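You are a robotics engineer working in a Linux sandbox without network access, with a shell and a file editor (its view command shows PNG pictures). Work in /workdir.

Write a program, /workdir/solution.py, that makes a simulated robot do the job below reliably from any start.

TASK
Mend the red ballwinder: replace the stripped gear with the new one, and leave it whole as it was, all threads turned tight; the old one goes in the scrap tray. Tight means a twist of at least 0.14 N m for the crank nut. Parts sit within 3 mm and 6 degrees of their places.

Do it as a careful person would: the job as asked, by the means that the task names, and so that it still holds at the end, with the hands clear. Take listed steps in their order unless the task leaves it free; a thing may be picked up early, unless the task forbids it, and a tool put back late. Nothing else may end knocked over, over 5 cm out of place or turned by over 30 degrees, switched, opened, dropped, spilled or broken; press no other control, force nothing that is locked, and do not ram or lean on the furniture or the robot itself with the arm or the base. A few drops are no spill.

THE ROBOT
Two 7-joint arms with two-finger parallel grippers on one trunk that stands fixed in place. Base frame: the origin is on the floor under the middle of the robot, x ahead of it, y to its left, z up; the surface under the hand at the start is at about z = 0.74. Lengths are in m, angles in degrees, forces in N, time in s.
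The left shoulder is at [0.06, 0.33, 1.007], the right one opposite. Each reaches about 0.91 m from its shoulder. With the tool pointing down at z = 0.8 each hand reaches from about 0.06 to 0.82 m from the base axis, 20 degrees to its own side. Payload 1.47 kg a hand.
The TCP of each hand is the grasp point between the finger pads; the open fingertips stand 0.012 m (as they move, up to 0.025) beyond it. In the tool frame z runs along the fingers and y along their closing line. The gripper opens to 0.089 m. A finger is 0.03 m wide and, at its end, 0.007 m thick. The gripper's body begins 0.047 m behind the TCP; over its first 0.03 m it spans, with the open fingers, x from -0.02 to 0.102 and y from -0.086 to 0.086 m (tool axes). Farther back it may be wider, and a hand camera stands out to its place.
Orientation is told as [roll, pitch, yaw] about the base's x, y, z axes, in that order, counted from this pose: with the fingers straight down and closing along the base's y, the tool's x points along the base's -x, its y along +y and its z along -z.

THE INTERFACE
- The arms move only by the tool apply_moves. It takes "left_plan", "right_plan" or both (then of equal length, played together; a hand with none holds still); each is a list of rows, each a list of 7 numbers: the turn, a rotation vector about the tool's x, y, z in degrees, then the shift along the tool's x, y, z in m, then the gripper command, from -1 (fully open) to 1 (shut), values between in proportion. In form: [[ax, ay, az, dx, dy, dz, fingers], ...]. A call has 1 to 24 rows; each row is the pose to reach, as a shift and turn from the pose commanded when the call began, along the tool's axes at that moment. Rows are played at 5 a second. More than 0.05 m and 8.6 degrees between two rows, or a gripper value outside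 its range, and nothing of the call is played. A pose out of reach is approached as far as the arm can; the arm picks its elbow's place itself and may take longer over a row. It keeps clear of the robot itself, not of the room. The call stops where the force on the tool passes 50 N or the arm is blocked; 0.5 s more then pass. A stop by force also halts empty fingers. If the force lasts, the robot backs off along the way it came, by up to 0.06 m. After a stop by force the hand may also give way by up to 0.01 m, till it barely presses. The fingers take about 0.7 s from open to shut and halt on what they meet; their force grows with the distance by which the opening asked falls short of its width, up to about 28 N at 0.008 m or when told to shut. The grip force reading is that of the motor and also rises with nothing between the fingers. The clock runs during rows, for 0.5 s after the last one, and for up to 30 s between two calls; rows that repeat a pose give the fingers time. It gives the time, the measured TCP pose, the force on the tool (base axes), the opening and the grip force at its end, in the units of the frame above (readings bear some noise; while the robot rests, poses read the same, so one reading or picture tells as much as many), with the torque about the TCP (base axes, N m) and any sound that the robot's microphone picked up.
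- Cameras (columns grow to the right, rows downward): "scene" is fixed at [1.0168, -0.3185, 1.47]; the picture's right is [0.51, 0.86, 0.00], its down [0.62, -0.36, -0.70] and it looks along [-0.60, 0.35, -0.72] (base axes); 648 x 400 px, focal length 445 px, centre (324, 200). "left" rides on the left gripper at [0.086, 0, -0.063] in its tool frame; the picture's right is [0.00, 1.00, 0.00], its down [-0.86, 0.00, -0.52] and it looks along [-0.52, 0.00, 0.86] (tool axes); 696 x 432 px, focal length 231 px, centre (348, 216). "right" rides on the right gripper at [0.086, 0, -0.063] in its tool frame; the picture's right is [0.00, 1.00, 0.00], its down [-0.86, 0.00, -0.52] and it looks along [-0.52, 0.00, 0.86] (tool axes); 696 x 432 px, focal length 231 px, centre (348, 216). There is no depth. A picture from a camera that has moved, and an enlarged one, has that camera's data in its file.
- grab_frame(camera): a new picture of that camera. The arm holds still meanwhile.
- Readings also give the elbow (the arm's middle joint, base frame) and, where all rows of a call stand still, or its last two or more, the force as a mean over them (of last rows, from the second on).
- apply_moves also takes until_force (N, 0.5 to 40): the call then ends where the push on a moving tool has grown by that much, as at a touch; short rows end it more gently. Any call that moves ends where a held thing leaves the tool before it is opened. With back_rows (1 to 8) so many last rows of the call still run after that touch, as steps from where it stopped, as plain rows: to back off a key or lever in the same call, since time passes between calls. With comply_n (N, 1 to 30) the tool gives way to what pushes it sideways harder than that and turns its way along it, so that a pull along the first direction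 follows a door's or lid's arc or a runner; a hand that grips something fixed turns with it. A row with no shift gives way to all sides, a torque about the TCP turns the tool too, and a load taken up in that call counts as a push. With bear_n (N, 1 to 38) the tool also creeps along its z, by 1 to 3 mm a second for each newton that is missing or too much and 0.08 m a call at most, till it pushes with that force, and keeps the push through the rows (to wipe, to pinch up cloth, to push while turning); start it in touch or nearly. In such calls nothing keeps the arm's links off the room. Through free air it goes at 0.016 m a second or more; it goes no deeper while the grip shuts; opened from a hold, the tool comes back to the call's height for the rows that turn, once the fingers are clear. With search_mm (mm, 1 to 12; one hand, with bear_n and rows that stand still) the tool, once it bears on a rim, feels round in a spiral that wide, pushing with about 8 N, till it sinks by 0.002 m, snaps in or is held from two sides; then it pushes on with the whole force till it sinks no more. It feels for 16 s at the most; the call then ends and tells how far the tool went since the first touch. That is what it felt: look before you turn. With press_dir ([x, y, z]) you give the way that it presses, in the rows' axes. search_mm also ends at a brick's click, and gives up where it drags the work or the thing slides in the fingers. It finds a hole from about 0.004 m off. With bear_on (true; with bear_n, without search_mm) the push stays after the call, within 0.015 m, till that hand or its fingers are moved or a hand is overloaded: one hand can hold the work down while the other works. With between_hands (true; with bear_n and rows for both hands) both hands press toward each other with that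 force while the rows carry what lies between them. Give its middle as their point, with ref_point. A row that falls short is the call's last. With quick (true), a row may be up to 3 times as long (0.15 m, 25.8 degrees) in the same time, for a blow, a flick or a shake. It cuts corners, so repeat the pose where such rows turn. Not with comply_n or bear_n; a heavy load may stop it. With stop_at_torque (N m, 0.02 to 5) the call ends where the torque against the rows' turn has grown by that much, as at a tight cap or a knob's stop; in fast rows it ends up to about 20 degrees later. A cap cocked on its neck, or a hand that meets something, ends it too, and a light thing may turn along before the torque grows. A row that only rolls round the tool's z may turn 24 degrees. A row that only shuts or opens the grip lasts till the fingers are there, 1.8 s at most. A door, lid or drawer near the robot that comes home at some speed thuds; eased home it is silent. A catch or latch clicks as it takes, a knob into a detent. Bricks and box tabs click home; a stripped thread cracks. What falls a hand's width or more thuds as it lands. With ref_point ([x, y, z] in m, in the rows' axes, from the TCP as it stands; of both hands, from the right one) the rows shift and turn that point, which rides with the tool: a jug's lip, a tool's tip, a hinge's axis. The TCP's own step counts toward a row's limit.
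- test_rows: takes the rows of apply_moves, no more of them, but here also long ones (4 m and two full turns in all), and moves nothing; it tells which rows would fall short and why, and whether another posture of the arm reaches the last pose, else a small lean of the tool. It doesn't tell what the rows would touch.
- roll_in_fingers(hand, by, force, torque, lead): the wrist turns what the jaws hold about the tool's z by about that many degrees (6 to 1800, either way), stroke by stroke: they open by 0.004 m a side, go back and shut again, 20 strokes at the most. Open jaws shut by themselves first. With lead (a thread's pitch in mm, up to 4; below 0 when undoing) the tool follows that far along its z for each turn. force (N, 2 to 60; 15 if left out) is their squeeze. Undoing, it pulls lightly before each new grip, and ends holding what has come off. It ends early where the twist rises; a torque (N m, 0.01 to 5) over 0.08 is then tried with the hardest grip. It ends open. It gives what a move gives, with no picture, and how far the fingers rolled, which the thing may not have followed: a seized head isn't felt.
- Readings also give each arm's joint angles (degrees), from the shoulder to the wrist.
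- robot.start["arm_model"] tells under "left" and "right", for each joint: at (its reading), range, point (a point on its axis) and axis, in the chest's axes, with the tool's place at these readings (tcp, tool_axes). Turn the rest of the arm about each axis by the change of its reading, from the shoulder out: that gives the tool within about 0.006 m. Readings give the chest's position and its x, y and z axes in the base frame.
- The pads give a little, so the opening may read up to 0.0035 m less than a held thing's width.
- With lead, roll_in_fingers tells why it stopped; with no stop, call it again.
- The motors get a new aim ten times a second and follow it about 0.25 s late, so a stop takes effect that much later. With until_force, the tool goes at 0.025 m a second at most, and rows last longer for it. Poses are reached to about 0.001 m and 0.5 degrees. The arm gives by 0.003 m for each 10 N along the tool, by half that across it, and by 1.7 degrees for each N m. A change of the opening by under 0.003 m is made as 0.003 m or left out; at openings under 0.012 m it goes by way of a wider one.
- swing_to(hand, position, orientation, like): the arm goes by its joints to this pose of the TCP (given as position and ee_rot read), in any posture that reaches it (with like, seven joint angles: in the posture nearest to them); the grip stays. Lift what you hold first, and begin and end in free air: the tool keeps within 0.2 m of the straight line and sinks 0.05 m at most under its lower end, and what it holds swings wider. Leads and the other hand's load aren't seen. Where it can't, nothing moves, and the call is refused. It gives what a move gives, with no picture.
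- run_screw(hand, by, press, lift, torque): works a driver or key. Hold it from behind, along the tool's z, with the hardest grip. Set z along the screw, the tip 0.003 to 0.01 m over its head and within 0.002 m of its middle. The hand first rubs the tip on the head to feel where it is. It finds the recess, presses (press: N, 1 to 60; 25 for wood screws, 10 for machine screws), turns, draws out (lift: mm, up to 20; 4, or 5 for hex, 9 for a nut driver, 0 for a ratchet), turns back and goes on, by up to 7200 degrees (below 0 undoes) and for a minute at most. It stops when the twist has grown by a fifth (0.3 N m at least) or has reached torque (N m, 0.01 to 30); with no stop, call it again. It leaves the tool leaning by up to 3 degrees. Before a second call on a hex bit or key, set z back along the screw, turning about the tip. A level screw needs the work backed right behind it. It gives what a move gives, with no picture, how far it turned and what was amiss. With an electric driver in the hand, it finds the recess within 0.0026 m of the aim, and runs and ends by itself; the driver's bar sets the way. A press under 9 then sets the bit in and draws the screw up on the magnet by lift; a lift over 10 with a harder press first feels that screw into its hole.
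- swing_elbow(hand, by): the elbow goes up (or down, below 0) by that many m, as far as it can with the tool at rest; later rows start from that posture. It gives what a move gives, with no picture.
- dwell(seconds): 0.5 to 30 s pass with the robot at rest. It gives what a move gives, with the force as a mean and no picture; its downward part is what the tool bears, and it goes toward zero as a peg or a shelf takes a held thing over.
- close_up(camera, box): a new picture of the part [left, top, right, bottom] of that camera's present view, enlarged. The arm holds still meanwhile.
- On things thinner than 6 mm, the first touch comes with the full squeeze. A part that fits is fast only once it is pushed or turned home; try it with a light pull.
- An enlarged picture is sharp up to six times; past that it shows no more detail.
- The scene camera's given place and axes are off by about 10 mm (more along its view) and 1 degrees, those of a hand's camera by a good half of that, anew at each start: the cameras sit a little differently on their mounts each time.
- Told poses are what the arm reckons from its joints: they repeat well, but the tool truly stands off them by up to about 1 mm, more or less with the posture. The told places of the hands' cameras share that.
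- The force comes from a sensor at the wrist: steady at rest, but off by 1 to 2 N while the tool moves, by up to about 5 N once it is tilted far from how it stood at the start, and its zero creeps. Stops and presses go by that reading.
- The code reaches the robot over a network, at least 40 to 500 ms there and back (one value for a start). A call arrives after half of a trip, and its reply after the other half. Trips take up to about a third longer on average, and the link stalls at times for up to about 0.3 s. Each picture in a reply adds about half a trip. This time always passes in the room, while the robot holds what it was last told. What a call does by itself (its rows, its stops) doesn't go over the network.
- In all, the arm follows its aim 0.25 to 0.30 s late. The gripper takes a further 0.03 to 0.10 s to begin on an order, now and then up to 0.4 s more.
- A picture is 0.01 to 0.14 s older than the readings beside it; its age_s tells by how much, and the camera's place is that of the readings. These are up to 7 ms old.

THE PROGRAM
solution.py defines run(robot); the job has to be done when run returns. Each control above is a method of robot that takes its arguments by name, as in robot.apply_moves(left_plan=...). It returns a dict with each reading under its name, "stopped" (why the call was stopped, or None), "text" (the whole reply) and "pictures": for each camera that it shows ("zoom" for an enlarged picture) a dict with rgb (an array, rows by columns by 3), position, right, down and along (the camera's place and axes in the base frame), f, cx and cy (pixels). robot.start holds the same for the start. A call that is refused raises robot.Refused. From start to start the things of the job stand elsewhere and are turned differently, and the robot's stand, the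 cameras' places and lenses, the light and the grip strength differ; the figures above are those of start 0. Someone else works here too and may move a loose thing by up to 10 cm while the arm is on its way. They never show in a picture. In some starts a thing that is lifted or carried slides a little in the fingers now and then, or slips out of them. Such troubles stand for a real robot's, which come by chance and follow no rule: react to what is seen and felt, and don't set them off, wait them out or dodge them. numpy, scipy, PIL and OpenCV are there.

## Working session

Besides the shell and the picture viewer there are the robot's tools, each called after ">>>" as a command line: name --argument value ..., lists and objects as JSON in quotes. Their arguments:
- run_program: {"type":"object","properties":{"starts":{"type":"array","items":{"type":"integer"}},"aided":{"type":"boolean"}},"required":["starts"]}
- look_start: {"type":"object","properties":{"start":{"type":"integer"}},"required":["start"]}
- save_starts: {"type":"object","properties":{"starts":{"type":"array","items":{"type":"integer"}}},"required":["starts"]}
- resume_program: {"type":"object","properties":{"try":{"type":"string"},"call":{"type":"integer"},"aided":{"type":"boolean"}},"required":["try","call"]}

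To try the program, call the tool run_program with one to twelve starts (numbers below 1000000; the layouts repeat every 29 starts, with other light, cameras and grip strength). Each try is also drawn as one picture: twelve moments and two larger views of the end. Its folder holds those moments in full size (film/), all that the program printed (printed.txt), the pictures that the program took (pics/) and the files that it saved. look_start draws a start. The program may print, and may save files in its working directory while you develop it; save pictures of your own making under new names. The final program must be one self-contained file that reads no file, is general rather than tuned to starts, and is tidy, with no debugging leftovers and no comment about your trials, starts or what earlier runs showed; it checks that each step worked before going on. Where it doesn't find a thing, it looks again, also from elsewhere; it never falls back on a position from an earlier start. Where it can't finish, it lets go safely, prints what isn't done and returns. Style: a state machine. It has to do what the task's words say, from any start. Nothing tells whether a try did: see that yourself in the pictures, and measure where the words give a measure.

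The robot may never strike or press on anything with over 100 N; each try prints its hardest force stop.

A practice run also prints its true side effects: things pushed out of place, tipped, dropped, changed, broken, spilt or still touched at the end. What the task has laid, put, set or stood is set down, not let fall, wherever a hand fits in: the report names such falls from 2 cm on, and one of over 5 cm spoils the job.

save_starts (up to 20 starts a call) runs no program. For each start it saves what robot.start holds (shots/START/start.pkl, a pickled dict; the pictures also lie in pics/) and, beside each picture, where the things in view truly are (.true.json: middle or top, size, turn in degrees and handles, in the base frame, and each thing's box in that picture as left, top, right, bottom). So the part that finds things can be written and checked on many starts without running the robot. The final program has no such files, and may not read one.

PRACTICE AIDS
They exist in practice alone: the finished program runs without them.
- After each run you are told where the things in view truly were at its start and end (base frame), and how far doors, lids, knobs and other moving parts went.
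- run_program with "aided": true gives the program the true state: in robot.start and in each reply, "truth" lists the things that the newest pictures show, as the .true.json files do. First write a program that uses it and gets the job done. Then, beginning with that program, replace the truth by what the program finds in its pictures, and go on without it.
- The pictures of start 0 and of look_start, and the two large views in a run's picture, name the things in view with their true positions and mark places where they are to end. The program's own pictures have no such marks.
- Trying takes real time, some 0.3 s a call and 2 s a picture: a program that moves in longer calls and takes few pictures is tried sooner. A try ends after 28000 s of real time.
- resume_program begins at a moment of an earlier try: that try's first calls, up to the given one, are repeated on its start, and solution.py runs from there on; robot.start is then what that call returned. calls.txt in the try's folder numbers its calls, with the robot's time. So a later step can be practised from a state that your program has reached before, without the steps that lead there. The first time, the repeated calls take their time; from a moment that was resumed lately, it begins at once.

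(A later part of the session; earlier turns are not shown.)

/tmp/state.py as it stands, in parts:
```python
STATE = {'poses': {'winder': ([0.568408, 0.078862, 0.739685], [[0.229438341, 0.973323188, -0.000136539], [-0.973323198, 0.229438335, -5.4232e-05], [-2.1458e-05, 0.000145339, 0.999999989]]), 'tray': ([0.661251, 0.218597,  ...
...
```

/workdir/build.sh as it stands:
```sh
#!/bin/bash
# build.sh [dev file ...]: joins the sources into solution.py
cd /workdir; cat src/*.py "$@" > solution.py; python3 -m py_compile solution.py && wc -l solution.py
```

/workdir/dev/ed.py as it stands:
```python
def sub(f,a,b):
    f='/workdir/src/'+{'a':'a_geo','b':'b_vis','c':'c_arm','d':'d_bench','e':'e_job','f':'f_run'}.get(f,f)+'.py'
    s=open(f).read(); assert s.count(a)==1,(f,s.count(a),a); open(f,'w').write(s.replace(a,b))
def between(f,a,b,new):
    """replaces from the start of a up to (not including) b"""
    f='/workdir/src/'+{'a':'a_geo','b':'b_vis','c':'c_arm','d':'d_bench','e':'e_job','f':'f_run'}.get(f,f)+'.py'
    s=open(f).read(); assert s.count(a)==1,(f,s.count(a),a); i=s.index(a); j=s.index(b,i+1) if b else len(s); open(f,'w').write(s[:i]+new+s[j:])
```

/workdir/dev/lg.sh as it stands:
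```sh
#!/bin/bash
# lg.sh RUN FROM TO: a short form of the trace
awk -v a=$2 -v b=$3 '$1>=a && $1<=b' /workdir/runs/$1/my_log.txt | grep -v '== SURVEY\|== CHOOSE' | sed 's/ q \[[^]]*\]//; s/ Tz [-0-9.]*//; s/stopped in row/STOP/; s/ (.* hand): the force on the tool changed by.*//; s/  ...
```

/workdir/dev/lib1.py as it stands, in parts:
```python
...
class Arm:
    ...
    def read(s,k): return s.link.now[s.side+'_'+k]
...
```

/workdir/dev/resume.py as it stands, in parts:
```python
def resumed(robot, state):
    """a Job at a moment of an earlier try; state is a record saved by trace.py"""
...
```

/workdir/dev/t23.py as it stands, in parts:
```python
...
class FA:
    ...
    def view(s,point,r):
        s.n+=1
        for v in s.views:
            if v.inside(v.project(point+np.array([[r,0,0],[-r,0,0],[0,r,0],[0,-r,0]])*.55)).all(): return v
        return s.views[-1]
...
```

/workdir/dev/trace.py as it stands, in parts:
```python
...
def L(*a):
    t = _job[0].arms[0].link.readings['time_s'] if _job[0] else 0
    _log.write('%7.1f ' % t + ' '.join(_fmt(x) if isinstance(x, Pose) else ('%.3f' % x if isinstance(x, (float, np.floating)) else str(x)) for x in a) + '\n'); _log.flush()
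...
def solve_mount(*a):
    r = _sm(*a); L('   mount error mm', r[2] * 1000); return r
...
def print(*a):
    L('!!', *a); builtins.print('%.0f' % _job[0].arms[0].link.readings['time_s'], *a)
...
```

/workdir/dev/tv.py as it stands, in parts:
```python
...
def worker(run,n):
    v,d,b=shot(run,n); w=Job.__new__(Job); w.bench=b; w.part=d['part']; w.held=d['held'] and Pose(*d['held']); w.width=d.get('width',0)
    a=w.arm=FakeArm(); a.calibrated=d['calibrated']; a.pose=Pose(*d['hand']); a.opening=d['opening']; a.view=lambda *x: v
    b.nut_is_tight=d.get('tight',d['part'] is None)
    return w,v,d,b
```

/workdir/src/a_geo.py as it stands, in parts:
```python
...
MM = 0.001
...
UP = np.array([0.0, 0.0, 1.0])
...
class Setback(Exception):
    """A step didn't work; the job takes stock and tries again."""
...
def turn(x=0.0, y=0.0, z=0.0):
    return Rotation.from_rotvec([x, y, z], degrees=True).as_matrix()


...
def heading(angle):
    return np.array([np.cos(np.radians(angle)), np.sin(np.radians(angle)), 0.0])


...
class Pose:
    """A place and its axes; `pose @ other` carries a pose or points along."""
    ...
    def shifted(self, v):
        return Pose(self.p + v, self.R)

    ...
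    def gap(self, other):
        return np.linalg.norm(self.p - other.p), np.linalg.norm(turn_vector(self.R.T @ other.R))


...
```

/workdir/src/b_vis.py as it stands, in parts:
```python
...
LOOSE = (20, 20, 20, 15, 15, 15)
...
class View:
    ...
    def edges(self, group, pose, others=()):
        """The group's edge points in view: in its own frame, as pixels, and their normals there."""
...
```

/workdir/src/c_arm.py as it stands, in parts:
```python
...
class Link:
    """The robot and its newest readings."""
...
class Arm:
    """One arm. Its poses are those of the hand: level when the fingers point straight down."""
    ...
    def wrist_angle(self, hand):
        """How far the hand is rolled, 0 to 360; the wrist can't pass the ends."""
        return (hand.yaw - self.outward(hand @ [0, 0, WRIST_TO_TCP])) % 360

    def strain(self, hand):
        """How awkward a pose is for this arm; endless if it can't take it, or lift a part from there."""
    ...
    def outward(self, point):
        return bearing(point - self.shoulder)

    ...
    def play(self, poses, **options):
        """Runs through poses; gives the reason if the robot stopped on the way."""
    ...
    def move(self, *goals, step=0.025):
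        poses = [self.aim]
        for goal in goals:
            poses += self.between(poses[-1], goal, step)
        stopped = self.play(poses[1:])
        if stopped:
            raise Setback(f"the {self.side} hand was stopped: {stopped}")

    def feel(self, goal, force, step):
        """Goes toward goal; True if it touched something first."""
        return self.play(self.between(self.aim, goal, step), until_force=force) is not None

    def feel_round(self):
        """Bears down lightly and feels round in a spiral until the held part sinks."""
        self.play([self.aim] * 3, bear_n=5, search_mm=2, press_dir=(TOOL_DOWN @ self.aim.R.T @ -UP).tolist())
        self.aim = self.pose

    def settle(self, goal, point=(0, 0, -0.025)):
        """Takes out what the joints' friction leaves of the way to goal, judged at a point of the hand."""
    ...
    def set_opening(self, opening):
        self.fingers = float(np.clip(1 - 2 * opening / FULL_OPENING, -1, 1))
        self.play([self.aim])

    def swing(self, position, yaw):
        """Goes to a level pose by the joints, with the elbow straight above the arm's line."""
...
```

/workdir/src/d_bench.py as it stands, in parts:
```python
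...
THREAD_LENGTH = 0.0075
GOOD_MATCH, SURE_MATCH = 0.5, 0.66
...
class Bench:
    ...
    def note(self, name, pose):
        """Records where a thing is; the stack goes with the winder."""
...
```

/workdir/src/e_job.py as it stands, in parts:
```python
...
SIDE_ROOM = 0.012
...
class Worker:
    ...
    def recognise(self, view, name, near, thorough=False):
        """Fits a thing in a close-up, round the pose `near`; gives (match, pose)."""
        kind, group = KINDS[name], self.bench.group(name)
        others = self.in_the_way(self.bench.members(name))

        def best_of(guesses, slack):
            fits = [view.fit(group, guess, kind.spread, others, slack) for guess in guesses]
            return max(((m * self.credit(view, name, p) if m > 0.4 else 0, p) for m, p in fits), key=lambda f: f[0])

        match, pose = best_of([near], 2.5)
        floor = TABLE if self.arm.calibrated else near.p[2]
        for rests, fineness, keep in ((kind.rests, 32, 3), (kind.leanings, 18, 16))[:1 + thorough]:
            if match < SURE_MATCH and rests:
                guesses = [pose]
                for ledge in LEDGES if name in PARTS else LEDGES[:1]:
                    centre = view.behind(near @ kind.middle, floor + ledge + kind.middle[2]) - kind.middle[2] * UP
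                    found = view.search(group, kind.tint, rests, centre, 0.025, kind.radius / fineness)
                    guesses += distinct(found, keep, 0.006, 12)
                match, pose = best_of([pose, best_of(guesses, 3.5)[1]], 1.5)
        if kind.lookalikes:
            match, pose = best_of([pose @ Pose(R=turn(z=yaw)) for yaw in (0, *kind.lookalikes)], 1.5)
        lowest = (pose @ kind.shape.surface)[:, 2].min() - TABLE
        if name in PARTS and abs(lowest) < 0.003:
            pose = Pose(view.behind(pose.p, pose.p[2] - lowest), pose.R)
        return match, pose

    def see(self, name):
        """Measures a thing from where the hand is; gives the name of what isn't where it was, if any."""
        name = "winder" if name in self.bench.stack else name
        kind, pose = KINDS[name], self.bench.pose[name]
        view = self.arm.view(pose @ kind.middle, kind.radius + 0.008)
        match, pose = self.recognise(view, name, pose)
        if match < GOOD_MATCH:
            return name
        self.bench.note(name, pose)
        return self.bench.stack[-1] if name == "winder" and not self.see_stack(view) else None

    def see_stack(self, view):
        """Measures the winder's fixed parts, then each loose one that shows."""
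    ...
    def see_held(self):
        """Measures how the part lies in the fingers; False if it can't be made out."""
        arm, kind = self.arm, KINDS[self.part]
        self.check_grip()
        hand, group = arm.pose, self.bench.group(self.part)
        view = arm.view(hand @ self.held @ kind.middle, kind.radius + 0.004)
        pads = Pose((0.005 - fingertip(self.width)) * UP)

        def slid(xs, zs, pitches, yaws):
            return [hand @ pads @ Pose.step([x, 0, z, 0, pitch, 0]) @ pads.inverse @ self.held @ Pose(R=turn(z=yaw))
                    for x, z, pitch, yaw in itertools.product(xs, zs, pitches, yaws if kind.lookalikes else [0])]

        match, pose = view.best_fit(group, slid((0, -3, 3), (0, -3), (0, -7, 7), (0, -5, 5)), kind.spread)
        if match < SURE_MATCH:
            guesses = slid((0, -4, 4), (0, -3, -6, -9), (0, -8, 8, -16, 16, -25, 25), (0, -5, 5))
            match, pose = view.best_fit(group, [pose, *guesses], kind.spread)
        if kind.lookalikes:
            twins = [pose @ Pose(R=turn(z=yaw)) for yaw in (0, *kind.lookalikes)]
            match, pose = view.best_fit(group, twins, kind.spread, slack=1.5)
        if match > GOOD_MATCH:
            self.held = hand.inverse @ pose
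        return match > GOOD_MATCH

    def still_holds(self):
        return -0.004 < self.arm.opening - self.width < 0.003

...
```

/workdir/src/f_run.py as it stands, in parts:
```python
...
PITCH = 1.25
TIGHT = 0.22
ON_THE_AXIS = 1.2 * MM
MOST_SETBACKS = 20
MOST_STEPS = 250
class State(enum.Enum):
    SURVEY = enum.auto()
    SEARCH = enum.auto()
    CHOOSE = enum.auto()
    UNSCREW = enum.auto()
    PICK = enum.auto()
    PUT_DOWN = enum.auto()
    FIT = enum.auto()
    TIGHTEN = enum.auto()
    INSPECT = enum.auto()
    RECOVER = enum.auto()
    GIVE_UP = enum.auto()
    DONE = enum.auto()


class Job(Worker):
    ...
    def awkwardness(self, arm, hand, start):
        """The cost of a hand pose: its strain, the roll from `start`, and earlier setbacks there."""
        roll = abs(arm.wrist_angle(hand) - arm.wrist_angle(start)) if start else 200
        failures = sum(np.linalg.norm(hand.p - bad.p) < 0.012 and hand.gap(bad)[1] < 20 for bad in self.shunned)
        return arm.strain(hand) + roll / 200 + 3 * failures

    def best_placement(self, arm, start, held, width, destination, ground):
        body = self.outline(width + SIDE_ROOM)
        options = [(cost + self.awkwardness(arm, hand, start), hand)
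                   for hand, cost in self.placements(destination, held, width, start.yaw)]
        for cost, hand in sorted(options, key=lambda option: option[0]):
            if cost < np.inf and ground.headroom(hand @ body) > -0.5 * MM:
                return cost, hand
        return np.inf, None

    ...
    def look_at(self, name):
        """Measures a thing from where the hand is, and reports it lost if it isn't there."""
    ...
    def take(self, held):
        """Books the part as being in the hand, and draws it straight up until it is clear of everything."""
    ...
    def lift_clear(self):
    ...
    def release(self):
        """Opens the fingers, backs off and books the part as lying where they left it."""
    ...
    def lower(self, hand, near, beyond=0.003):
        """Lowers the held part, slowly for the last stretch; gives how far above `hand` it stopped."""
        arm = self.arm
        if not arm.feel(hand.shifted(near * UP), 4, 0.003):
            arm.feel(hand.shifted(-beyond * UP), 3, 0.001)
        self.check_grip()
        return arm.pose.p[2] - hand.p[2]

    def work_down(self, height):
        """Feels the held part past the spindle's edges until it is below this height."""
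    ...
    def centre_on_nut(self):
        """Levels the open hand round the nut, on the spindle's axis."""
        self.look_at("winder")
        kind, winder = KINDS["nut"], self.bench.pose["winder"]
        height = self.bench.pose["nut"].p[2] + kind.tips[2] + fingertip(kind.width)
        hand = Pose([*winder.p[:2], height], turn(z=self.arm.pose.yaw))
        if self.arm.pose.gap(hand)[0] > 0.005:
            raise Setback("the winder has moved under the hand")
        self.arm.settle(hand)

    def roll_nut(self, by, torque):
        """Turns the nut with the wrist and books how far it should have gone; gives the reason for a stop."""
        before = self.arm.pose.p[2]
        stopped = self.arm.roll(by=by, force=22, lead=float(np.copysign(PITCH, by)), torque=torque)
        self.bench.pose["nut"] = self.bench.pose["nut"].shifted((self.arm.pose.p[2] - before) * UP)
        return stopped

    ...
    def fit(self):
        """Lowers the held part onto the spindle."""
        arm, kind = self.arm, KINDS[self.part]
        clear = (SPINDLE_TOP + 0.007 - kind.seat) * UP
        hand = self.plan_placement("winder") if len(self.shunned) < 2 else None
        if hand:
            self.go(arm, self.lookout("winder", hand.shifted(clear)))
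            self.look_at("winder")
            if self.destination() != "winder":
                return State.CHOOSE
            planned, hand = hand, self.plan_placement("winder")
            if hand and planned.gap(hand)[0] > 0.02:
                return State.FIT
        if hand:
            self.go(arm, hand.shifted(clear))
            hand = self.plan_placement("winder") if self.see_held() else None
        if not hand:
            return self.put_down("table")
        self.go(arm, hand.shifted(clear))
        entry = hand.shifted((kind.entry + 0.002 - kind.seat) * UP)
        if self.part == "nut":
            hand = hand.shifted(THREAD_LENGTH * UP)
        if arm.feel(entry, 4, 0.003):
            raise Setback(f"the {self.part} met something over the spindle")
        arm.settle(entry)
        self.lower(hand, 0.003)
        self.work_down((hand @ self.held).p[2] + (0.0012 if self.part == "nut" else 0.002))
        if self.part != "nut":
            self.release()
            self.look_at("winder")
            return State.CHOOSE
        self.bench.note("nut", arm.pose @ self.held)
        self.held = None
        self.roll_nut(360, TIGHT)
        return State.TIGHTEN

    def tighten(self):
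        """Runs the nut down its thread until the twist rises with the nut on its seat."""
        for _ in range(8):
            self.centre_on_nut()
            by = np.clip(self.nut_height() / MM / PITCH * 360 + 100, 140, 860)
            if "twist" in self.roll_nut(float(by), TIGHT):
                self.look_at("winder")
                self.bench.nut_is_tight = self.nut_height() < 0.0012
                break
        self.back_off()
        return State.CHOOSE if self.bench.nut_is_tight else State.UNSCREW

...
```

```bash
cd /workdir && python3 - <<'E'
exec(open('dev/ed.py').read())
sub('e','''        match, pose = best_of([near], 2.5)
''','''        wide = max(3.5, kind.radius / MM / 9)
        match, pose = best_of([near, best_of([near], wide)[1]], 2.5)
''')
sub('e','match, pose = best_of([pose, best_of(guesses, 3.5)[1]], 1.5)','match, pose = best_of([pose, best_of(guesses, wide)[1]], 2)')
sub('e','''            if match < GOOD_MATCH:
                raise Setback("the winder isn't where it was")
            _, pose = view.fit(group, pose, LOOSE, slack=1)
            sightings.append((view, *view.edges(group, pose)[:2]))
        mount, winder, error = solve_mount(sightings, pose)
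''','''            if match > GOOD_MATCH:
                sightings.append((view, *view.edges(group, view.fit(group, pose, LOOSE, slack=1)[1])[:2]))
        if len(sightings) < 3:
            raise Setback("the winder isn't where it was")
        mount, winder, error = solve_mount(sightings, bench.pose["winder"])
''')
E
cat > /tmp/t.py <<'E'
exec(open('/workdir/dev/tv.py').read())
for r,n in ((102,38),(104,5),(104,8),(104,22),(104,23),(104,26),(104,28),(104,31),(101,18),(109,21),(112,17)):
    w,v,d,b=worker('017_start%d'%r,n); print('%.2f'%w.recognise(v,'winder',b.pose['winder'])[0],end=' ')
E
python3 /tmp/t.py; echo; F='fit [0-9]\|stack\|^ [0-9.]* \(crank\|guard\)\| pic '; dev/lg.sh 017_start107 650 712 190 | grep -v "$F"; echo;  dev/lg.sh 017_start108 790 860 190 | grep -v "$F"
```

```text
0.84 0.76 0.57 0.54 0.54 0.53 0.54 0.52 0.66 0.47 0.67 
 652.0 apply l 6 [517.7 -44.7 851.0] yaw 20.8 lean (-0.6 -0.3) w 25.2 F [0.5, 0.2, -0.3] 
 652.0 held True nut [-0.4 0.3 -29.2] yaw -165.0 lean (0.4 0.3)
 653.5 apply l 3 [517.7 -44.7 850.6] yaw 20.8 lean (-0.1 -0.4) w 25.2 F [0.6, 0.1, -0.5] 
 654.5 apply l 2 {'uf': 4} [518.1 -44.8 845.6] yaw 20.8 lean (-0.2 -0.4) w 25.2 F [0.3, 0.3, -0.5] 
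 655.3 apply l 1 [518.1 -44.8 845.4] yaw 20.8 lean (-0.2 -0.4) w 25.2 F [0.5, 0.0, -0.5] 
 656.1 apply l 1 [518.2 -43.7 845.4] yaw 20.8 lean (-0.2 -0.4) w 25.2 F [0.2, 0.1, -0.6] 
 656.9 apply l 1 [518.1 -45.1 845.3] yaw 20.8 lean (-0.2 -0.4) w 25.2 F [0.4, 0.2, -0.4] 
 657.7 apply l 1 [517.0 -43.6 845.3] yaw 20.8 lean (-0.2 -0.4) w 25.2 F [0.5, 0.2, -0.2] 
 658.5 apply l 1 [518.3 -45.0 844.9] yaw 20.8 lean (-0.2 -0.4) w 25.2 F [0.6, 0.3, -0.5] 
 659.3 apply l 1 [518.1 -45.0 846.0] yaw 20.8 lean (-0.2 -0.4) w 25.2 F [0.4, 0.1, -0.5] 
 660.1 apply l 1 [518.4 -43.8 845.9] yaw 20.8 lean (-0.2 -0.4) w 25.2 F [0.3, 0.0, -0.5] 
 660.9 apply l 1 [517.3 -44.1 844.7] yaw 20.8 lean (-0.2 -0.4) w 25.2 F [0.3, 0.3, -0.3] 
 661.7 apply l 1 {'uf': 4} [518.3 -44.9 843.6] yaw 20.8 lean (-0.2 -0.4) w 25.2 F [0.3, 0.1, -0.2] 
 663.2 apply l 7 {'uf': 3} [518.5 -44.4 842.5] yaw 20.8 lean
 680.8 apply l 3 {'bear_n': 5, 'search_mm': 2, 'press_dir': [0.0052359638314195805, 0.0034906035662378133, 0.9999801999887296]} [516.6 -43.6 839.4] yaw 19.3 lean (0.3 -0.1) w 25.2 F [5.4, -2
 699.1 roll_ l 0 {'by': 360, 'force': 22, 'lead': 1.25, 'torque': 0.22} [513.3 -42.9 840.1] yaw 140.5 lean (0.6 0.1) w 0.0 F [0.1, 0.1, 0.2] fingers rolled: 60.0 | strokes: 1 | stopped: the 
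 699.1 == TIGHTEN nut ['new gear', 'guard', 'crank', 'nut']
 699.1 recognise 079 winder () 0.747 [516.3 -44.7 740.8] yaw 80.0 lean (-0.0 -0.0)
 699.1 nut [0.7 1.7 7.5] yaw 133.5 lean (0.3 -0.5) True
 699.1 !! TIGHTEN: the nut isn't where it was
 699.1 == RECOVER nut ['new gear', 'guard', 'crank']
 701.3 apply l 7 [513.5 -43.4 911.3] yaw 140.5 lean (0.5 -0.0) w 0.0 F [0.3, 0.2, 0.3] 
 701.3 == SEARCH nut ['new gear', 'guard', 'crank']
 703.5 apply l 8 [514.8 -43.5 961.1] yaw 140.4 lean (0.1 0.1) w 0.0 F [0.8, 0.0, 0.2] 
 704.9 apply l 1 [514.8 -43.5 960.0] yaw 140.4 lean (0.1 0.1) w 88.8 F [0.3, 0.2, 0.1] 
 704.9 recognise 081 nut (False,) 0.796 [452.9 -1.1 740.1] yaw 0.0 lean (0.5 0.2)
 704.9 == PICK nut ['new gear', 'guard', 'crank']
 704.9 grip right [453.0 -1.3 770.1] yaw -15.0 lean (0.5 0.2) held [0.0 0.0 -30.0] yaw 15.0 lean (0.0 0.0) w 0.026 -> winder left 0
 711.8 swing l 0 [380.2 360.4 1077.2] yaw 55.7 lean (-0.1 -0.0) w 88.8 F [0.5, 0.2, -0.2] 

 790.3 apply r 1 [520.8 -21.4 799.8] yaw -30.1 lean (0.3 -0.2) w 37.4 F [-0.6, -0.7, 0.0] 
 793.3 apply r 10 {'uf': 5} [520.8 -21.9 770.3] yaw -30.2 lean (0.3 -0.2) w 37.4 F [-0.7, -0.4, 0.3] 
 794.4 apply r 1 [520.8 -21.9 770.5] yaw -30.2 lean (0.3 -0.2) w 37.4 F [-0.7, -0.4, 0.5] 
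 795.6 apply r 1 [522.1 -21.8 769.0] yaw -30.2 lean (0.3 -0.2) w 37.4 F [-0.7, -0.4, 0.6] 
 796.8 apply r 1 [521.3 -20.8 770.4] yaw -30.2 lean (0.3 -0.2) w 37.4 F [-0.6, -0.5, 0.5] 
 798.0 apply r 1 [520.9 -21.8 770.3] yaw -30.2 lean (0.3 -0.2) w 37.4 F [-0.9, -0.5, 0.7] 
 799.5 apply r 1 [520.9 -21.7 770.4] yaw -30.2 lean (0.3 -0.2) w 25.2 F [-0.9, -0.4, 0.8] 
 801.7 apply r 6 {'uf': 10} [521.4 -21.8 792.5] yaw -30.2 lean (0.3 -0.2) w 25.2 F [-0.5, -0.4, 0.1] 
 801.7 held True nut [0.2 -0.8 -34.6] yaw -15.0 lean (0.1 -0.3)
 801.7 == FIT nut ['new gear', 'guard', 'crank']
 807.9 apply r 20 [669.0 -40.4 855.1] yaw -41.9 lean (0.1 0.4) w 25.2 F [-0.8, -0.4, 0.2] 
 807.9 recognise 078 winder () 0.779 [658.0 -30.7 739.9] yaw 62.8 lean (0.0 -0.0)
 811.0 apply r 6 [658.4 -30.2 855.0] yaw -41.9 lean (0.1 0.4) w 25.2 F [-0.6, -0.7, 0.2] 
 811.0 held True nut [0.2 -0.4 -34.3] yaw -15.0 lean (0.2 -0.1)
 813.4 apply r 3 [658.5 -30.2 855.1] yaw -41.9 lean (0.1 0.4) w 25.2 F [-0.5, -0.7, 0.2] 
 814.8 apply r 2 {'uf': 4} [658.2 -30.7 849.6] yaw -41.9 lean (0.1 0.4) w 25.2 F [-0.4, -0.4, 0.2] 
 816.0 apply r 1 [658.2 -30.6 849.6] yaw -41.9 lean (0.1 0.4) w 25.2 F [-0.4, -0.3, 0.2] 
 817.1 apply r 1 {'uf': 4} [657.9 -30.7 847.2] yaw -41.9 lean (0.1 0.4) w 25.2 F [-0.7, -0.4, -0.1] 
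 819.1 apply r 7 {'uf': 3} [657.8 -30.7 844.1] yaw -41.9 lean
 838.5 roll_ r 0 {'by': 360, 'force': 22, 'lead': 1.25, 'torque': 0.22} [657.5 -30.4 843.6] yaw 137.8 lean (-0.1 0.5) w 38.5 F [-0.7, -0.4, 0.3] fingers rolled: 360.0 | strokes: 3
 838.5 == TIGHTEN nut ['new gear', 'guard', 'crank', 'nut']
 838.5 recognise 080 winder () 0.760 [658.1 -30.4 739.5] yaw 62.9 lean (0.0 -0.0)
 838.5 nut [0.0 0.3 6.3] yaw -119.9 lean (-0.4 0.0) True
 838.5 !! TIGHTEN: the winder has moved under the hand
 838.5 == RECOVER nut ['new gear', 'guard', 'crank', 'nut']
 841.7 apply r 6 [657.2 -30.1 909.5] yaw 137.8 lean (-0.2 0.4) w 38.5 F [-0.8, -0.3, 0.4] 
 841.7 == SEARCH nut ['new gear', 'guard', 'crank', 'nut']
 841.7 grip right [657.7 -30.2 838.5] yaw 138.1 lean (-0.2 -0.3) held [0.0 0.0 -30.0] yaw 165.0 lean (0.0 0.0) w 0.026 -> winder left 0
 843.3 apply r 3 [656.6 -29.5 888.1] yaw 138.3 lean (-0.3 -0.2) w 38.5 F [-0.8, -0.1, 0.2] 
 844.5 apply r 1 [656.7 -29.5 888.2] yaw 138.3 lean (-0.3 -0.2) w 38.5 F [-0.8, -0.2, 0.1] 
 844.5 recognise 081 winder () 0.802 [658.2 -30.6 739.6] yaw 62.9 lean (0.0 -0.0)
 844.5 nut [0.1 0.0 6.5] yaw -119.9 lean (-0.5 -0.9) True
 844.5 grip right [657.7 -30.8 838.9] yaw 138.0 lean (0.6 -0.8) held [0.0 0.0 -30.0] yaw 165.0 lean (0.0 0.0) w 0.026 -> winder left 0
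 847.4 apply r 1 [657.2 -30.2 870.1] yaw 138.3 lean (0.2 -0.7) w 38.5 F [-0.5, -0.5, 0.4] 
 851.3 apply r 11 {'uf': 5} [657.5 -30.3 839.0] yaw 138.4 lean (0.2 -0.7) w 38.5 F [-0.6, -0.2, 0.5] 
 852.6 apply r 1 [657.5 -30.4 839.0] yaw 138.4 lean (0.2 -0.7) w 38.5 F [-0.6, -0.2, 0.4] 
 853.7 apply r 1 [658.4 -31.1 839.2] yaw 138.3 lean (0.2 -0.7) w 38.5 F [-0.5, -0.2, 0.7] 
 854.9 apply r 1 [657.7 -31.0 838.7] yaw 138.3 lean (0.2 -0.7) w 38.5 F [-0.6, -0.6, 0.4] 
 854.9 == TIGHTEN nut ['new gear', 'guard', 'crank', 'nut']
 854.9 recognise 082 winder () 0.790 [658.3 -30.1 739.6] yaw 62.9 lean (0.0 -0.0)
 854.9 nut [0.1 0.3 6.1] yaw -119.9 lean (-0.4 0.0) True
 857.0 apply r 1 [657.1 -29.8 837.4] yaw 138.4 lean (0.2 -0.7) w 38.5 F [-0.5, -0.5, 0.5] 
 858.2 apply r 1 [658.2 -30.2 838.8] yaw 138.3 lean (0.4 -0.3) w 38.5 F [-0.6, -0.4, 0.5] 
```

```bash
cd /workdir && head -c 700 dev/e9.py; ls dev; grep -h search_mm runs/017_*/my_log.txt | sed 's/{.*}//; s/ q \[[^]]*\]//; s/   */ /g' | cut -c1-260; F='fit [0-9]\|stack\|^ [0-9.]* \(crank\|guard\)\| pic '; dev/lg.sh 017_start109 150 540 230 | grep -v "$F" | grep 'roll\| nut \[\|!!\|uf.: 10' | sed "s/'force.*0.5//; s/lean ([^)]*)//"
```

```text
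TRUE = {'nut': 'crank nut', 'crank': 'ballwinder crank', 'guard': 'gear guard', 'old gear': 'stripped gear', 'new gear': 'new gear'}
def run(robot):
    j = _job[0] = Job(robot); b = j.bench
    rng = np.random.default_rng(int(abs(robot.start['pictures']['scene']['position'][0]) * 1e6) + int(robot.start['pictures']['scene']['rgb'].sum() % 1000))
    for _ in range(3):
        try: j.survey(); j.search(); break
        except Setback as e: print(e)
    for name in ('nut', 'crank', 'guard', 'old gear', 'new gear'):
        j.part = name
        try:
            lift = SPINDLE_TOP + 0.008 - KINDS[name].seat
            _drop['left'] = rng.uniform(lift - 0.012, lift + 0.1) if name != 'new gear'P0.pkl
P010.pkl
Pall.pkl
bundle.py
dd.py
dims.json
dims.py
e1.py
e2.py
e3.py
e4.py
e5.py
e6.py
e7.py
e8.py
e9.py
ed.py
fit0.py
fits.py
init0.pkl
init010.pkl
inject.py
k.py
lg.sh
lib0.py
lib1.py
mkstate.py
old
resume.py
show.py
t1.py
t10.py
t11.py
t12.py
t13.py
t14.py
t15.py
t16.py
t17.py
t18.py
t19.py
t2.py
t20.py
t21.py
t22.py
t23.py
t24.py
t25.py
t3.py
t4.py
t5.py
t6.py
t7.py
t8.py
t9.py
trace.py
tv.py
vis0.py
 639.1 apply l 3 [616.8 57.5 800.6] yaw 54.2 lean (0.3 0.1) w 22.9 F [0.5, 0.0, 0.2] Tz 0.000 the left tool went since the first touch: [-0.0005, 0.0003, -0.0395] | stopped in row 3 (left hand): it sank and bears again, or is held from two sides; the commanded
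 724.3 apply l 3 [617.5 58.5 814.6] yaw 173.4 lean (0.0 -0.6) w 31.9 F [0.6, -0.2, 1.1] Tz 0.000 the left tool went since the first touch: [-0.0003, 0.0003, -0.0065] | stopped in row 3 (left hand): it sank and bears again, or is held from two sides; the comman
 494.5 apply l 3 [588.6 -35.3 801.3] yaw 87.4 lean (0.2 0.4) w 24.1 F [-0.1, -0.3, 1.1] Tz 0.010 the left tool went since the first touch: [0.0004, -0.0004, 0.0] | stopped in row 3 (left hand): it sank and bears again, or is held from two sides; the commanded 
 582.0 apply r 3 [587.2 -33.6 813.3] yaw -32.8 lean (-0.0 0.4) w 31.6 F [-0.5, 0.2, -0.7] Tz -0.020 the right tool went since the first touch: [0.0004, 0.0001, -0.0065] | stopped in row 3 (right hand): it sank and bears again, or is held from two sides; the co
 549.8 apply l 3 [609.4 68.2 800.7] yaw 41.6 lean (0.1 -0.1) w 23.2 F [0.3, 0.1, 0.4] Tz 0.000 the left tool went since the first touch: [-0.0004, 0.0004, -0.0395] | stopped in row 3 (left hand): it sank and bears again, or is held from two sides; the commande
 647.9 apply r 3 [609.1 69.0 819.9] yaw -93.5 lean (0.8 -0.1) w 31.5 F [-0.4, -0.1, 1.1] Tz -0.010 the right tool went since the first touch: [0.0004, -0.0021, -0.011] | stopped in row 3 (right hand): it sank and bears again, or is held from two sides; the com
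 652.9 apply r 3 [608.5 69.4 813.5] yaw -93.5 lean (0.8 -0.2) w 31.5 F [0.0, -0.5, 0.9] Tz -0.010 the right tool went since the first touch: [-0.0008, 0.0005, -0.0065] | stopped in row 3 (right hand): it sank and bears again, or is held from two sides; the com
 697.5 apply r 3 [608.2 68.9 840.2] yaw -94.1 lean (-0.0 -0.4) w 25.1 F [0.7, 0.7, 1.0] Tz -0.020 the right tool went since the first touch: [-0.0008, -0.0022, -0.0034] | stopped in row 3 (right hand): it sank and bears again, or is held from two sides; the co
 515.7 apply l 3 [565.0 -15.5 829.6] yaw 89.9 lean (-0.6 0.0) w 23.9 F [-0.2, -0.9, -0.2] Tz -0.010 the left tool went since the first touch: [-0.0003, 0.0012, -0.0108] | stopped in row 3 (left hand): it sank and bears again, or is held from two sides; the com
 524.0 apply l 3 [563.9 -15.4 800.6] yaw 90.2 lean (-0.9 -0.5) w 23.9 F [-0.5, -0.5, 1.6] Tz -0.020 the left tool went since the first touch: [-0.0013, 0.0006, -0.0001] | stopped in row 3 (left hand): it sank and bears again, or is held from two sides; the com
 625.7 apply r 3 [563.4 -16.3 813.5] yaw -13.6 lean (-0.2 0.7) w 31.5 F [0.3, 0.0, 0.8] Tz 0.020 the right tool went since the first touch: [0.0, -0.0008, -0.0065] | stopped in row 3 (right hand): it sank and bears again, or is held from two sides; the command
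 449.0 apply l 3 [513.6 -40.6 804.3] yaw 140.5 lean (-7.4 -9.7) w 23.1 F [-0.3, -0.6, 1.0] Tz -0.010 the left tool went since the first touch: [0.0002, -0.0002, -0.0164] | stopped in row 3 (left hand): it sank and bears again, or is held from two sides; the co
 630.6 apply l 3 [518.3 -44.1 813.4] yaw -10.5 lean (0.3 1.0) w 31.5 F [0.4, 0.4, 1.1] Tz -0.010 the left tool went since the first touch: [0.0006, 0.0016, -0.0175] | stopped in row 3 (left hand): it sank and bears again, or is held from two sides; the command
 680.8 apply l 3 [516.6 -43.6 839.4] yaw 19.3 lean (0.3 -0.1) w 25.2 F [5.4, -2.7, -4.3] Tz -0.010 the left tool went since the first touch: [-0.0015, 0.0, -0.0004]
 746.4 apply r 3 [515.7 -43.8 839.6] yaw -25.1 lean (0.1 0.3) w 26.0 F [-0.8, -0.7, 0.1] Tz 0.010 the right tool went since the first touch: [0.0, -0.0004, -0.0028] | stopped in row 3 (right hand): it sank and bears again, or is held from two sides; the comman
 591.0 apply l 3 [657.4 -29.6 801.4] yaw 34.6 lean (0.1 0.8) w 22.4 F [-0.1, 0.8, 1.5] Tz 0.010 the left tool went since the first touch: [-0.0003, -0.0008, -0.0003] | stopped in row 3 (left hand): it sank and bears again, or is held from two sides; the comman
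 777.7 apply r 3 [657.4 -30.0 813.6] yaw -28.4 lean (-0.0 -0.1) w 31.5 F [-0.1, -0.4, 1.1] Tz -0.010 the right tool went since the first touch: [-0.0007, 0.0001, -0.0066] | stopped in row 3 (right hand): it sank and bears again, or is held from two sides; the 
 800.5 apply r 3 [573.3 -97.9 813.9] yaw -42.1 lean (-0.7 0.5) w 31.7 F [0.7, 0.8, 2.2] Tz 0.010 the right tool went since the first touch: [-0.0003, -0.001, -0.0065] | stopped in row 3 (right hand): it sank and bears again, or is held from two sides; the comm
 627.2 apply l 3 [650.3 -74.3 803.1] yaw 139.7 lean (-4.1 -5.3) w 23.9 F [0.4, -0.1, 0.2] Tz 0.010 the left tool went since the first touch: [-0.0005, 0.0001, -0.0395] | stopped in row 3 (left hand): it sank and bears again, or is held from two sides; the comm
 616.2 apply l 3 [583.7 -114.8 814.8] yaw 51.5 lean (0.0 0.5) w 31.7 F [-0.7, 0.3, 0.5] Tz 0.010 the left tool went since the first touch: [0.0009, 0.0008, -0.0064] | stopped in row 3 (left hand): it sank and bears again, or is held from two sides; the command
 151.9 nut [0.2 0.1 -0.2] yaw -0.0  True
 160.9 nut [0.1 0.1 -0.2] yaw -0.0  True
 168.3 roll_ l 0 {'by': -40, } [573.6 -97.4 832.0] yaw 58.6  w 39.3 F [0.0, 0.2, -0.4] fingers rolled: -40.0 | strokes: 1
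 168.3 nut [-0.1 0.1 -0.1] yaw -0.0  True
 226.4 roll_ l 0 {'by': -800, } [573.9 -97.1 835.7] yaw -41.1  w 38.3 F [-0.2, 0.2, -0.4] fingers rolled: -800.0 | strokes: 5
 226.4 nut [-0.1 0.1 2.7] yaw -0.0  True
 301.6 roll_ l 0 {'by': -800, } [573.7 -97.6 838.8] yaw -141.1  w 38.3 F [-0.3, 0.1, -0.2] fingers rolled: -800.0 | strokes: 6
 301.6 nut [-0.0 0.2 5.4] yaw 0.0  True
 377.9 roll_ l 0 {'by': -800, } [573.5 -96.9 841.0] yaw -94.5  w 38.0 F [-0.4, 0.3, -0.3] fingers rolled: -727.0 | strokes: 7 | stopped: it turns too hard, or the strokes sl
 377.9 nut [-0.2 -0.1 7.1] yaw 0.0  True
 435.4 roll_ l 0 {'by': -500, , -0.4] fingers rolled: -500.0 | strokes: 4
 435.4 nut [0.3 0.1 7.6] yaw 0.0  True
 476.5 roll_ l 0 {'by': -400, } [573.8 -98.0 841.2] yaw -96.8  w 38.9 F [-0.3, 0.1, 0.2] fingers rolled: -400.0 | strokes: 3
 476.5 nut [-0.3 -0.1 7.1] yaw 0.0  True
 484.7 held True nut [0.1 -0.0 -29.8] yaw 30.0 
 486.8 apply l 3 {'uf': 10} [573.4 -96.8 839.4] yaw -96.8 lean
 486.8 !! UNSCREW: the nut is caught on something
 486.8 == RECOVER nut ['old gear', 'guard', 'crank']
 488.5 apply l 4 {'uf': 10} [573.8 -96.4 852.6] yaw -96.8  w 26.1 F [-0.1, 0.2, -0.4] 
 488.5 == SEARCH nut ['old gear', 'guard', 'crank']
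 488.5 == PUT_DOWN nut ['old gear', 'guard', 'crank']
 493.4 held True nut [-0.2 -0.3 -29.3] yaw 30.0 
 529.3 apply r 2 {'uf': 10} [572.4 -96.7 820.5] yaw -41.8  w 31.7 F [0.9, -0.5, 0.2] 
 531.7 apply r 8 {'uf': 10} [572.1 -96.4 850.9] yaw -41.7  w 31.7 F [-0.1, 0.1, 0.5] 
```

```bash
cd /workdir && cat > dev/e10.py <<'E'

def run(robot):
    link = Link(robot); arms = [Arm(link, 'left'), Arm(link, 'right')]
    rng = np.random.default_rng(int(robot.start['pictures']['scene']['rgb'].sum() % 100000)); E = {}; pt = (0, 0, -0.028)
    for arm, other in (arms, arms[::-1]):
        place = other.shoulder + [0.32, 0.03 * other.sign, 0.07]; other.swing(place, other.outward(place) + 50 * other.sign)
        for i in range(5):
            while True:
                p = np.array([rng.uniform(.5, .68), rng.uniform(-.1, .1), .91]); goal = Pose(p, turn(z=rng.uniform(0, 360)))
                if arm.strain(goal.shifted(.03 * UP)) < 1.5: break
            arm.swing(p + [-.02, 0, .02], goal.yaw)
            for s in rng.permutation(list('ABCDE')):
                arm.move(goal.shifted(0.008 * UP + 0.02 * heading(rng.uniform(0, 360))), step=.016)
                arm.move(goal.shifted((0.008 if s in 'AB' else 0.014) * UP), step=.016); off = np.zeros(3)
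                if s in 'AB':
                    arm.feel(goal.shifted(.003 * UP), 4, .003)
                    if s == 'A': arm.settle(goal.shifted(.003 * UP))
                else:
                    for z, g in zip((.011, .008, .005, .002), dict(C=(.6, .6, .6, .6), D=(.7, .5, .35, .25), E=(0, .5, .33, .25))[s]):
                        arm.feel(goal.shifted(z * UP + off), 4, .003)
                        off += g * (goal @ pt - arm.pose @ pt) * [1, 1, 0]
                e = []
                for z in (0, -.002):
                    arm.feel(goal.shifted(off + z * UP), 4, .001); e.append(np.linalg.norm((goal @ pt - arm.pose @ pt)[:2]) * 1000)
                E.setdefault(s, []).append(e)
    print(' '.join('%s %.2f/%.2f' % (s, np.sqrt(np.mean(np.square(E[s]))), np.max(E[s])) for s in sorted(E)))
E
./build.sh dev/e10.py; grep -n "" runs/017_start107/calls.txt | awk '$0 ~ /65[0-4]\./' | cut -c1-100 | head
```

```text
1760 solution.py
306:306 652.0 s apply_moves
307:307 652.1 s close_up
308:308 653.5 s apply_moves
309:309 654.5 s apply_moves
```

>>> run_program --starts '[16,16,16]' --aided true

```text
start 16: the program ran to its end; ended at 523 s after 390 calls; force stops 0; side effects: none; picture: runs/018_start16/film.png
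truly, at the start (base frame, m): ballwinder base middle [0.654, 0.066, 0.798], turned -3.0 degrees; new gear middle [0.71, 0.211, 0.765], turned 76.0 degrees; gear guard middle [0.619, 0.068, 0.78], turned -3.0 degrees; ballwinder crank middle [0.608, 0.05, 0.81], turned -3.0 degrees; crank nut middle [0.609, 0.069, 0.81], turned -3.0 degrees; scrap tray top [0.727, -0.221, 0.744], turned 106.0 degrees
truly, at the end (base frame, m): ballwinder base middle [0.654, 0.066, 0.798], turned -3.0 degrees; new gear middle [0.71, 0.211, 0.765], turned 76.0 degrees; gear guard middle [0.619, 0.068, 0.78], turned -3.0 degrees; ballwinder crank middle [0.608, 0.05, 0.81], turned -3.0 degrees; crank nut middle [0.609, 0.069, 0.81], turned -3.0 degrees; stripped gear middle [0.609, 0.069, 0.779], turned -3.0 degrees; scrap tray top [0.727, -0.221, 0.744], turned 106.0 degrees; scrap tray middle [0.727, -0.221, 0.75], turned 106.0 degrees; repair board middle [0.744, 0.237, 0.751], turned 81.0 degrees; small yellow t-shirt middle [0.706, -0.445, 0.751], its own corners (two of the hem, then the upper outer ends) [[0.69, -0.334, 0.754], [0.765, -0.342, 0.748], [0.776, -0.421, 0.749], [0.644, -0.409, 0.751]], the middle of its top edge [0.712, -0.334, 0.75], 27% lying open
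A 0.72/1.72 B 0.74/2.02 C 0.57/1.16 D 0.50/1.12 E 0.50/0.85
```

```bash
cd /workdir && cat dev/resume.py dev/mkstate.py; grep ' pic ' runs/017_start107/my_log.txt | awk '$1>640 && $1<660'
```

```text
def resumed(robot, state):
    """a Job at a moment of an earlier try; state is a record saved by trace.py"""
    class R:
        Refused = robot.Refused
        def __getattr__(self, k): return getattr(robot, k)
    r = R(); st = dict(robot.start); pics = {}
    for side in ('left', 'right'):
        rep = robot.grab_frame(camera=side); pics[side] = rep['pictures'][side]
    st.update(rep); st['pictures'] = pics; r.start = st
    j = Job(r); _job[0] = j
    b = j.bench; b.pose = {k: Pose(*p) for k, p in state['poses'].items()}; b.stack = list(state['stack']); b.bare[:] = True
    j.lost = {}; j.part = state['part']; j.held = Pose(*state['held']) if state['held'] else None
    for a in j.arms:
        a.calibrated = True; a.mount = Pose(*state['mounts'][a.side])
        a.fingers = 1.0 if a.reading('grasp_force') > 5 else 1 - 2 * a.opening / FULL_OPENING
    j.arm = j.arms[state['side'] == 'right']; j.arms_out = [j.arm]
    return j
import sys,pickle,glob,numpy as np
run,n=sys.argv[1],int(sys.argv[2])
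d=pickle.load(open('/workdir/runs/%s/my_%03d.pkl'%(run,n),'rb')); mounts={}
for f in sorted(glob.glob('/workdir/runs/%s/my_*.pkl'%run)):
    e=pickle.load(open(f,'rb'))
    if e['calibrated']: mounts[e['side']]=e['mount']
T=lambda p: None if p is None else (np.round(p[0],6).tolist(),np.round(p[1],9).tolist())
print('STATE =',dict(poses={k:T(p) for k,p in d['poses'].items()},stack=d['stack'],part=d['part'],held=T(d['held']),side=d['side'],mounts={k:T(m) for k,m in mounts.items()}))
  645.0    pic 076 left [402.0 -20.2 791.9] yaw 16.8 lean (-0.6 -0.5)
  649.9    pic 077 left [532.0 -50.9 851.3] yaw 20.8 lean (-0.6 -0.3)
  652.0    pic 078 left [517.7 -44.7 851.0] yaw 20.8 lean (-0.6 -0.3)
```

```bash
cd /workdir && python3 - <<'E'
exec(open('dev/ed.py').read())
s=open('dev/mkstate.py').read()
s=s.replace("mounts={}\n","mounts={}; tints={}\n").replace("mounts[e['side']]=e['mount']","mounts[e['side']]=e['mount']; tints[e['side']]=e['tint'].tolist()").replace("stack=d['stack'],","stack=d['stack'],tints=tints,width=d['width'],")
open('dev/mkstate.py','w').write(s)
s=open('dev/resume.py').read()
s=s.replace("    j.lost = {};","    j.width = state['width']; b.nut_is_tight = state['part'] is None; j.lost = {};").replace("a.calibrated = True;","a.calibrated = True; a.table_tint = np.array(state['tints'][a.side]);")
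open('dev/resume.py','w').write(s)
sub('c','''    def feel_round(self):''','''    def home_in(self, goal, point):
        """Sinks to goal in stages, steering a point of the hand onto its line; gives the offset that this took."""
        offset, height = np.zeros(3), self.aim.p[2] - goal.p[2]
        for left, gain in ((0.75, 0), (0.5, 0.5), (0.25, 0.33), (0, 0.25)):
            if self.feel(goal.shifted(left * height * UP + offset), 4, 0.003):
                raise Setback(f"the {self.side} hand met something on its way down")
            offset += gain * (goal @ point - self.pose @ point) * [1, 1, 0]
        return offset

    def feel_round(self):''')
between('f','''        entry = hand.shifted((kind.entry''','''        if self.part != "nut":
            self.release()''','''        hand = hand.shifted(arm.home_in(hand.shifted((kind.entry + 0.002 - kind.seat) * UP), self.held.p))
        if self.part == "nut":
            hand = hand.shifted(THREAD_LENGTH * UP)
        self.lower(hand, 0.003)
        self.work_down((hand @ self.held).p[2] + (0.0012 if self.part == "nut" else 0.002))
''')
between('f','''        if self.part != "nut":
            self.release()''','''    def tighten''','''        if self.part == "nut":
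            return State.START_THREAD
        self.release()
        self.look_at("winder")
        return State.CHOOSE

    def start_thread(self):
        """Turns the nut onto its thread without letting go, and tries it with a light pull."""
        arm, hand = self.arm, self.arm.pose
        axis = Pose(hand @ self.held.p)
        stroke = np.arange(8, min(FIRST_STROKE, arm.wrist_angle(hand) - 25) + 1, 8)
        arm.play([axis @ Pose(-a / 360 * PITCH * MM * UP, turn(z=-a)) @ axis.inverse @ hand for a in stroke], bear_n=3)
        arm.aim = turned = arm.pose
        if not arm.feel(turned.shifted(0.004 * UP), 4, 0.0005):
            raise Setback("the nut hasn't caught its thread")
        arm.move(turned)
        self.bench.note("nut", arm.pose @ self.held)
        self.held = None
        arm.set_opening(self.width + SIDE_ROOM)
        return State.TIGHTEN

''')
sub('f','SPINDLE_TOP + 0.007 - kind.seat','SPINDLE_TOP + 0.012 - kind.seat')
sub('f','''    TIGHTEN = enum''','''    START_THREAD = enum.auto()
    TIGHTEN = enum''')
sub('f','''TIGHT = 0.22
''','''TIGHT = 0.22
FIRST_STROKE = 192
''')
sub('f','''        options = [(cost + self.awkwardness(arm, hand, start), hand)
''','''        stroke = FIRST_STROKE + 40 if (self.part, destination) == ("nut", "winder") else 0
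        options = [(cost + self.awkwardness(arm, hand, start) + max(0, stroke - arm.wrist_angle(hand)) / 20, hand)
''')
sub('f','if self.arm.pose.gap(hand)[0] > 0.005:','if np.linalg.norm((self.arm.pose.p - hand.p)[:2]) > 0.005:')
E
python3 dev/mkstate.py 017_start107 78 > /tmp/state.py
cat > dev/e11.py <<'E'

def run(robot):
    j = resumed(robot, STATE); arm = j.arm; rng = np.random.default_rng(1); hi = Arm.home_in
    for k in range(6):
        err = heading(rng.uniform(0, 360)) * (0, 0.0012, 0.002)[k % 3]
        Arm.home_in = lambda s, g, p: hi(s, g, p) + err
        L('!! TRIAL', err.round(4))
        try:
            j.fit(); held = j.held; j.start_thread(); j.look_at('winder')
            j.centre_on_nut(); j.roll_nut(-500, .5); j.take(held)
        except Setback as e:
            print(e)
            if not j.held or not j.still_holds(): break
            j.lift_clear()
E
./build.sh dev/trace.py dev/resume.py /tmp/state.py dev/e11.py
```

```text
1860 solution.py
```

>>> resume_program --try "017_start107" --call 307

```text
start 107: the program ran to its end; ended at 850 s after 99 calls; force stops 0; side effects: none; picture: runs/019_start107/film.png
truly, at the start (base frame, m): ballwinder base middle [0.525, 0.001, 0.798], turned 81.0 degrees; new gear middle [0.698, 0.235, 0.764], turned -77.0 degrees; gear guard middle [0.519, -0.034, 0.78], turned 81.0 degrees; ballwinder crank middle [0.536, -0.047, 0.81], turned 81.0 degrees; crank nut middle [0.517, -0.044, 0.81], turned 81.0 degrees; scrap tray top [0.639, -0.198, 0.744], turned 82.0 degrees; scrap tray middle [0.639, -0.198, 0.75], turned 82.0 degrees
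truly, at the end (base frame, m): ballwinder base middle [0.524, 0.001, 0.798], turned 80.0 degrees; new gear middle [0.516, -0.044, 0.779], turned -99.0 degrees; gear guard middle [0.519, -0.035, 0.78], turned 80.0 degrees; ballwinder crank middle [0.536, -0.047, 0.81], turned 81.0 degrees; crank nut middle [0.517, -0.044, 0.818], turned 165.0 degrees; stripped gear middle [0.639, -0.196, 0.76], turned 59.0 degrees; scrap tray top [0.639, -0.198, 0.744], turned 82.0 degrees; scrap tray middle [0.639, -0.198, 0.75], turned 82.0 degrees; repair board middle [0.637, 0.247, 0.751], turned 81.0 degrees; small yellow t-shirt middle [0.66, -0.436, 0.751], its own corners (two of the hem, then the upper outer ends) [[0.633, -0.327, 0.754], [0.709, -0.328, 0.748], [0.727, -0.406, 0.749], [0.595, -0.407, 0.751]], the middle of its top edge [0.656, -0.325, 0.75], 27% lying open
850 the nut slipped out of the fingers
```

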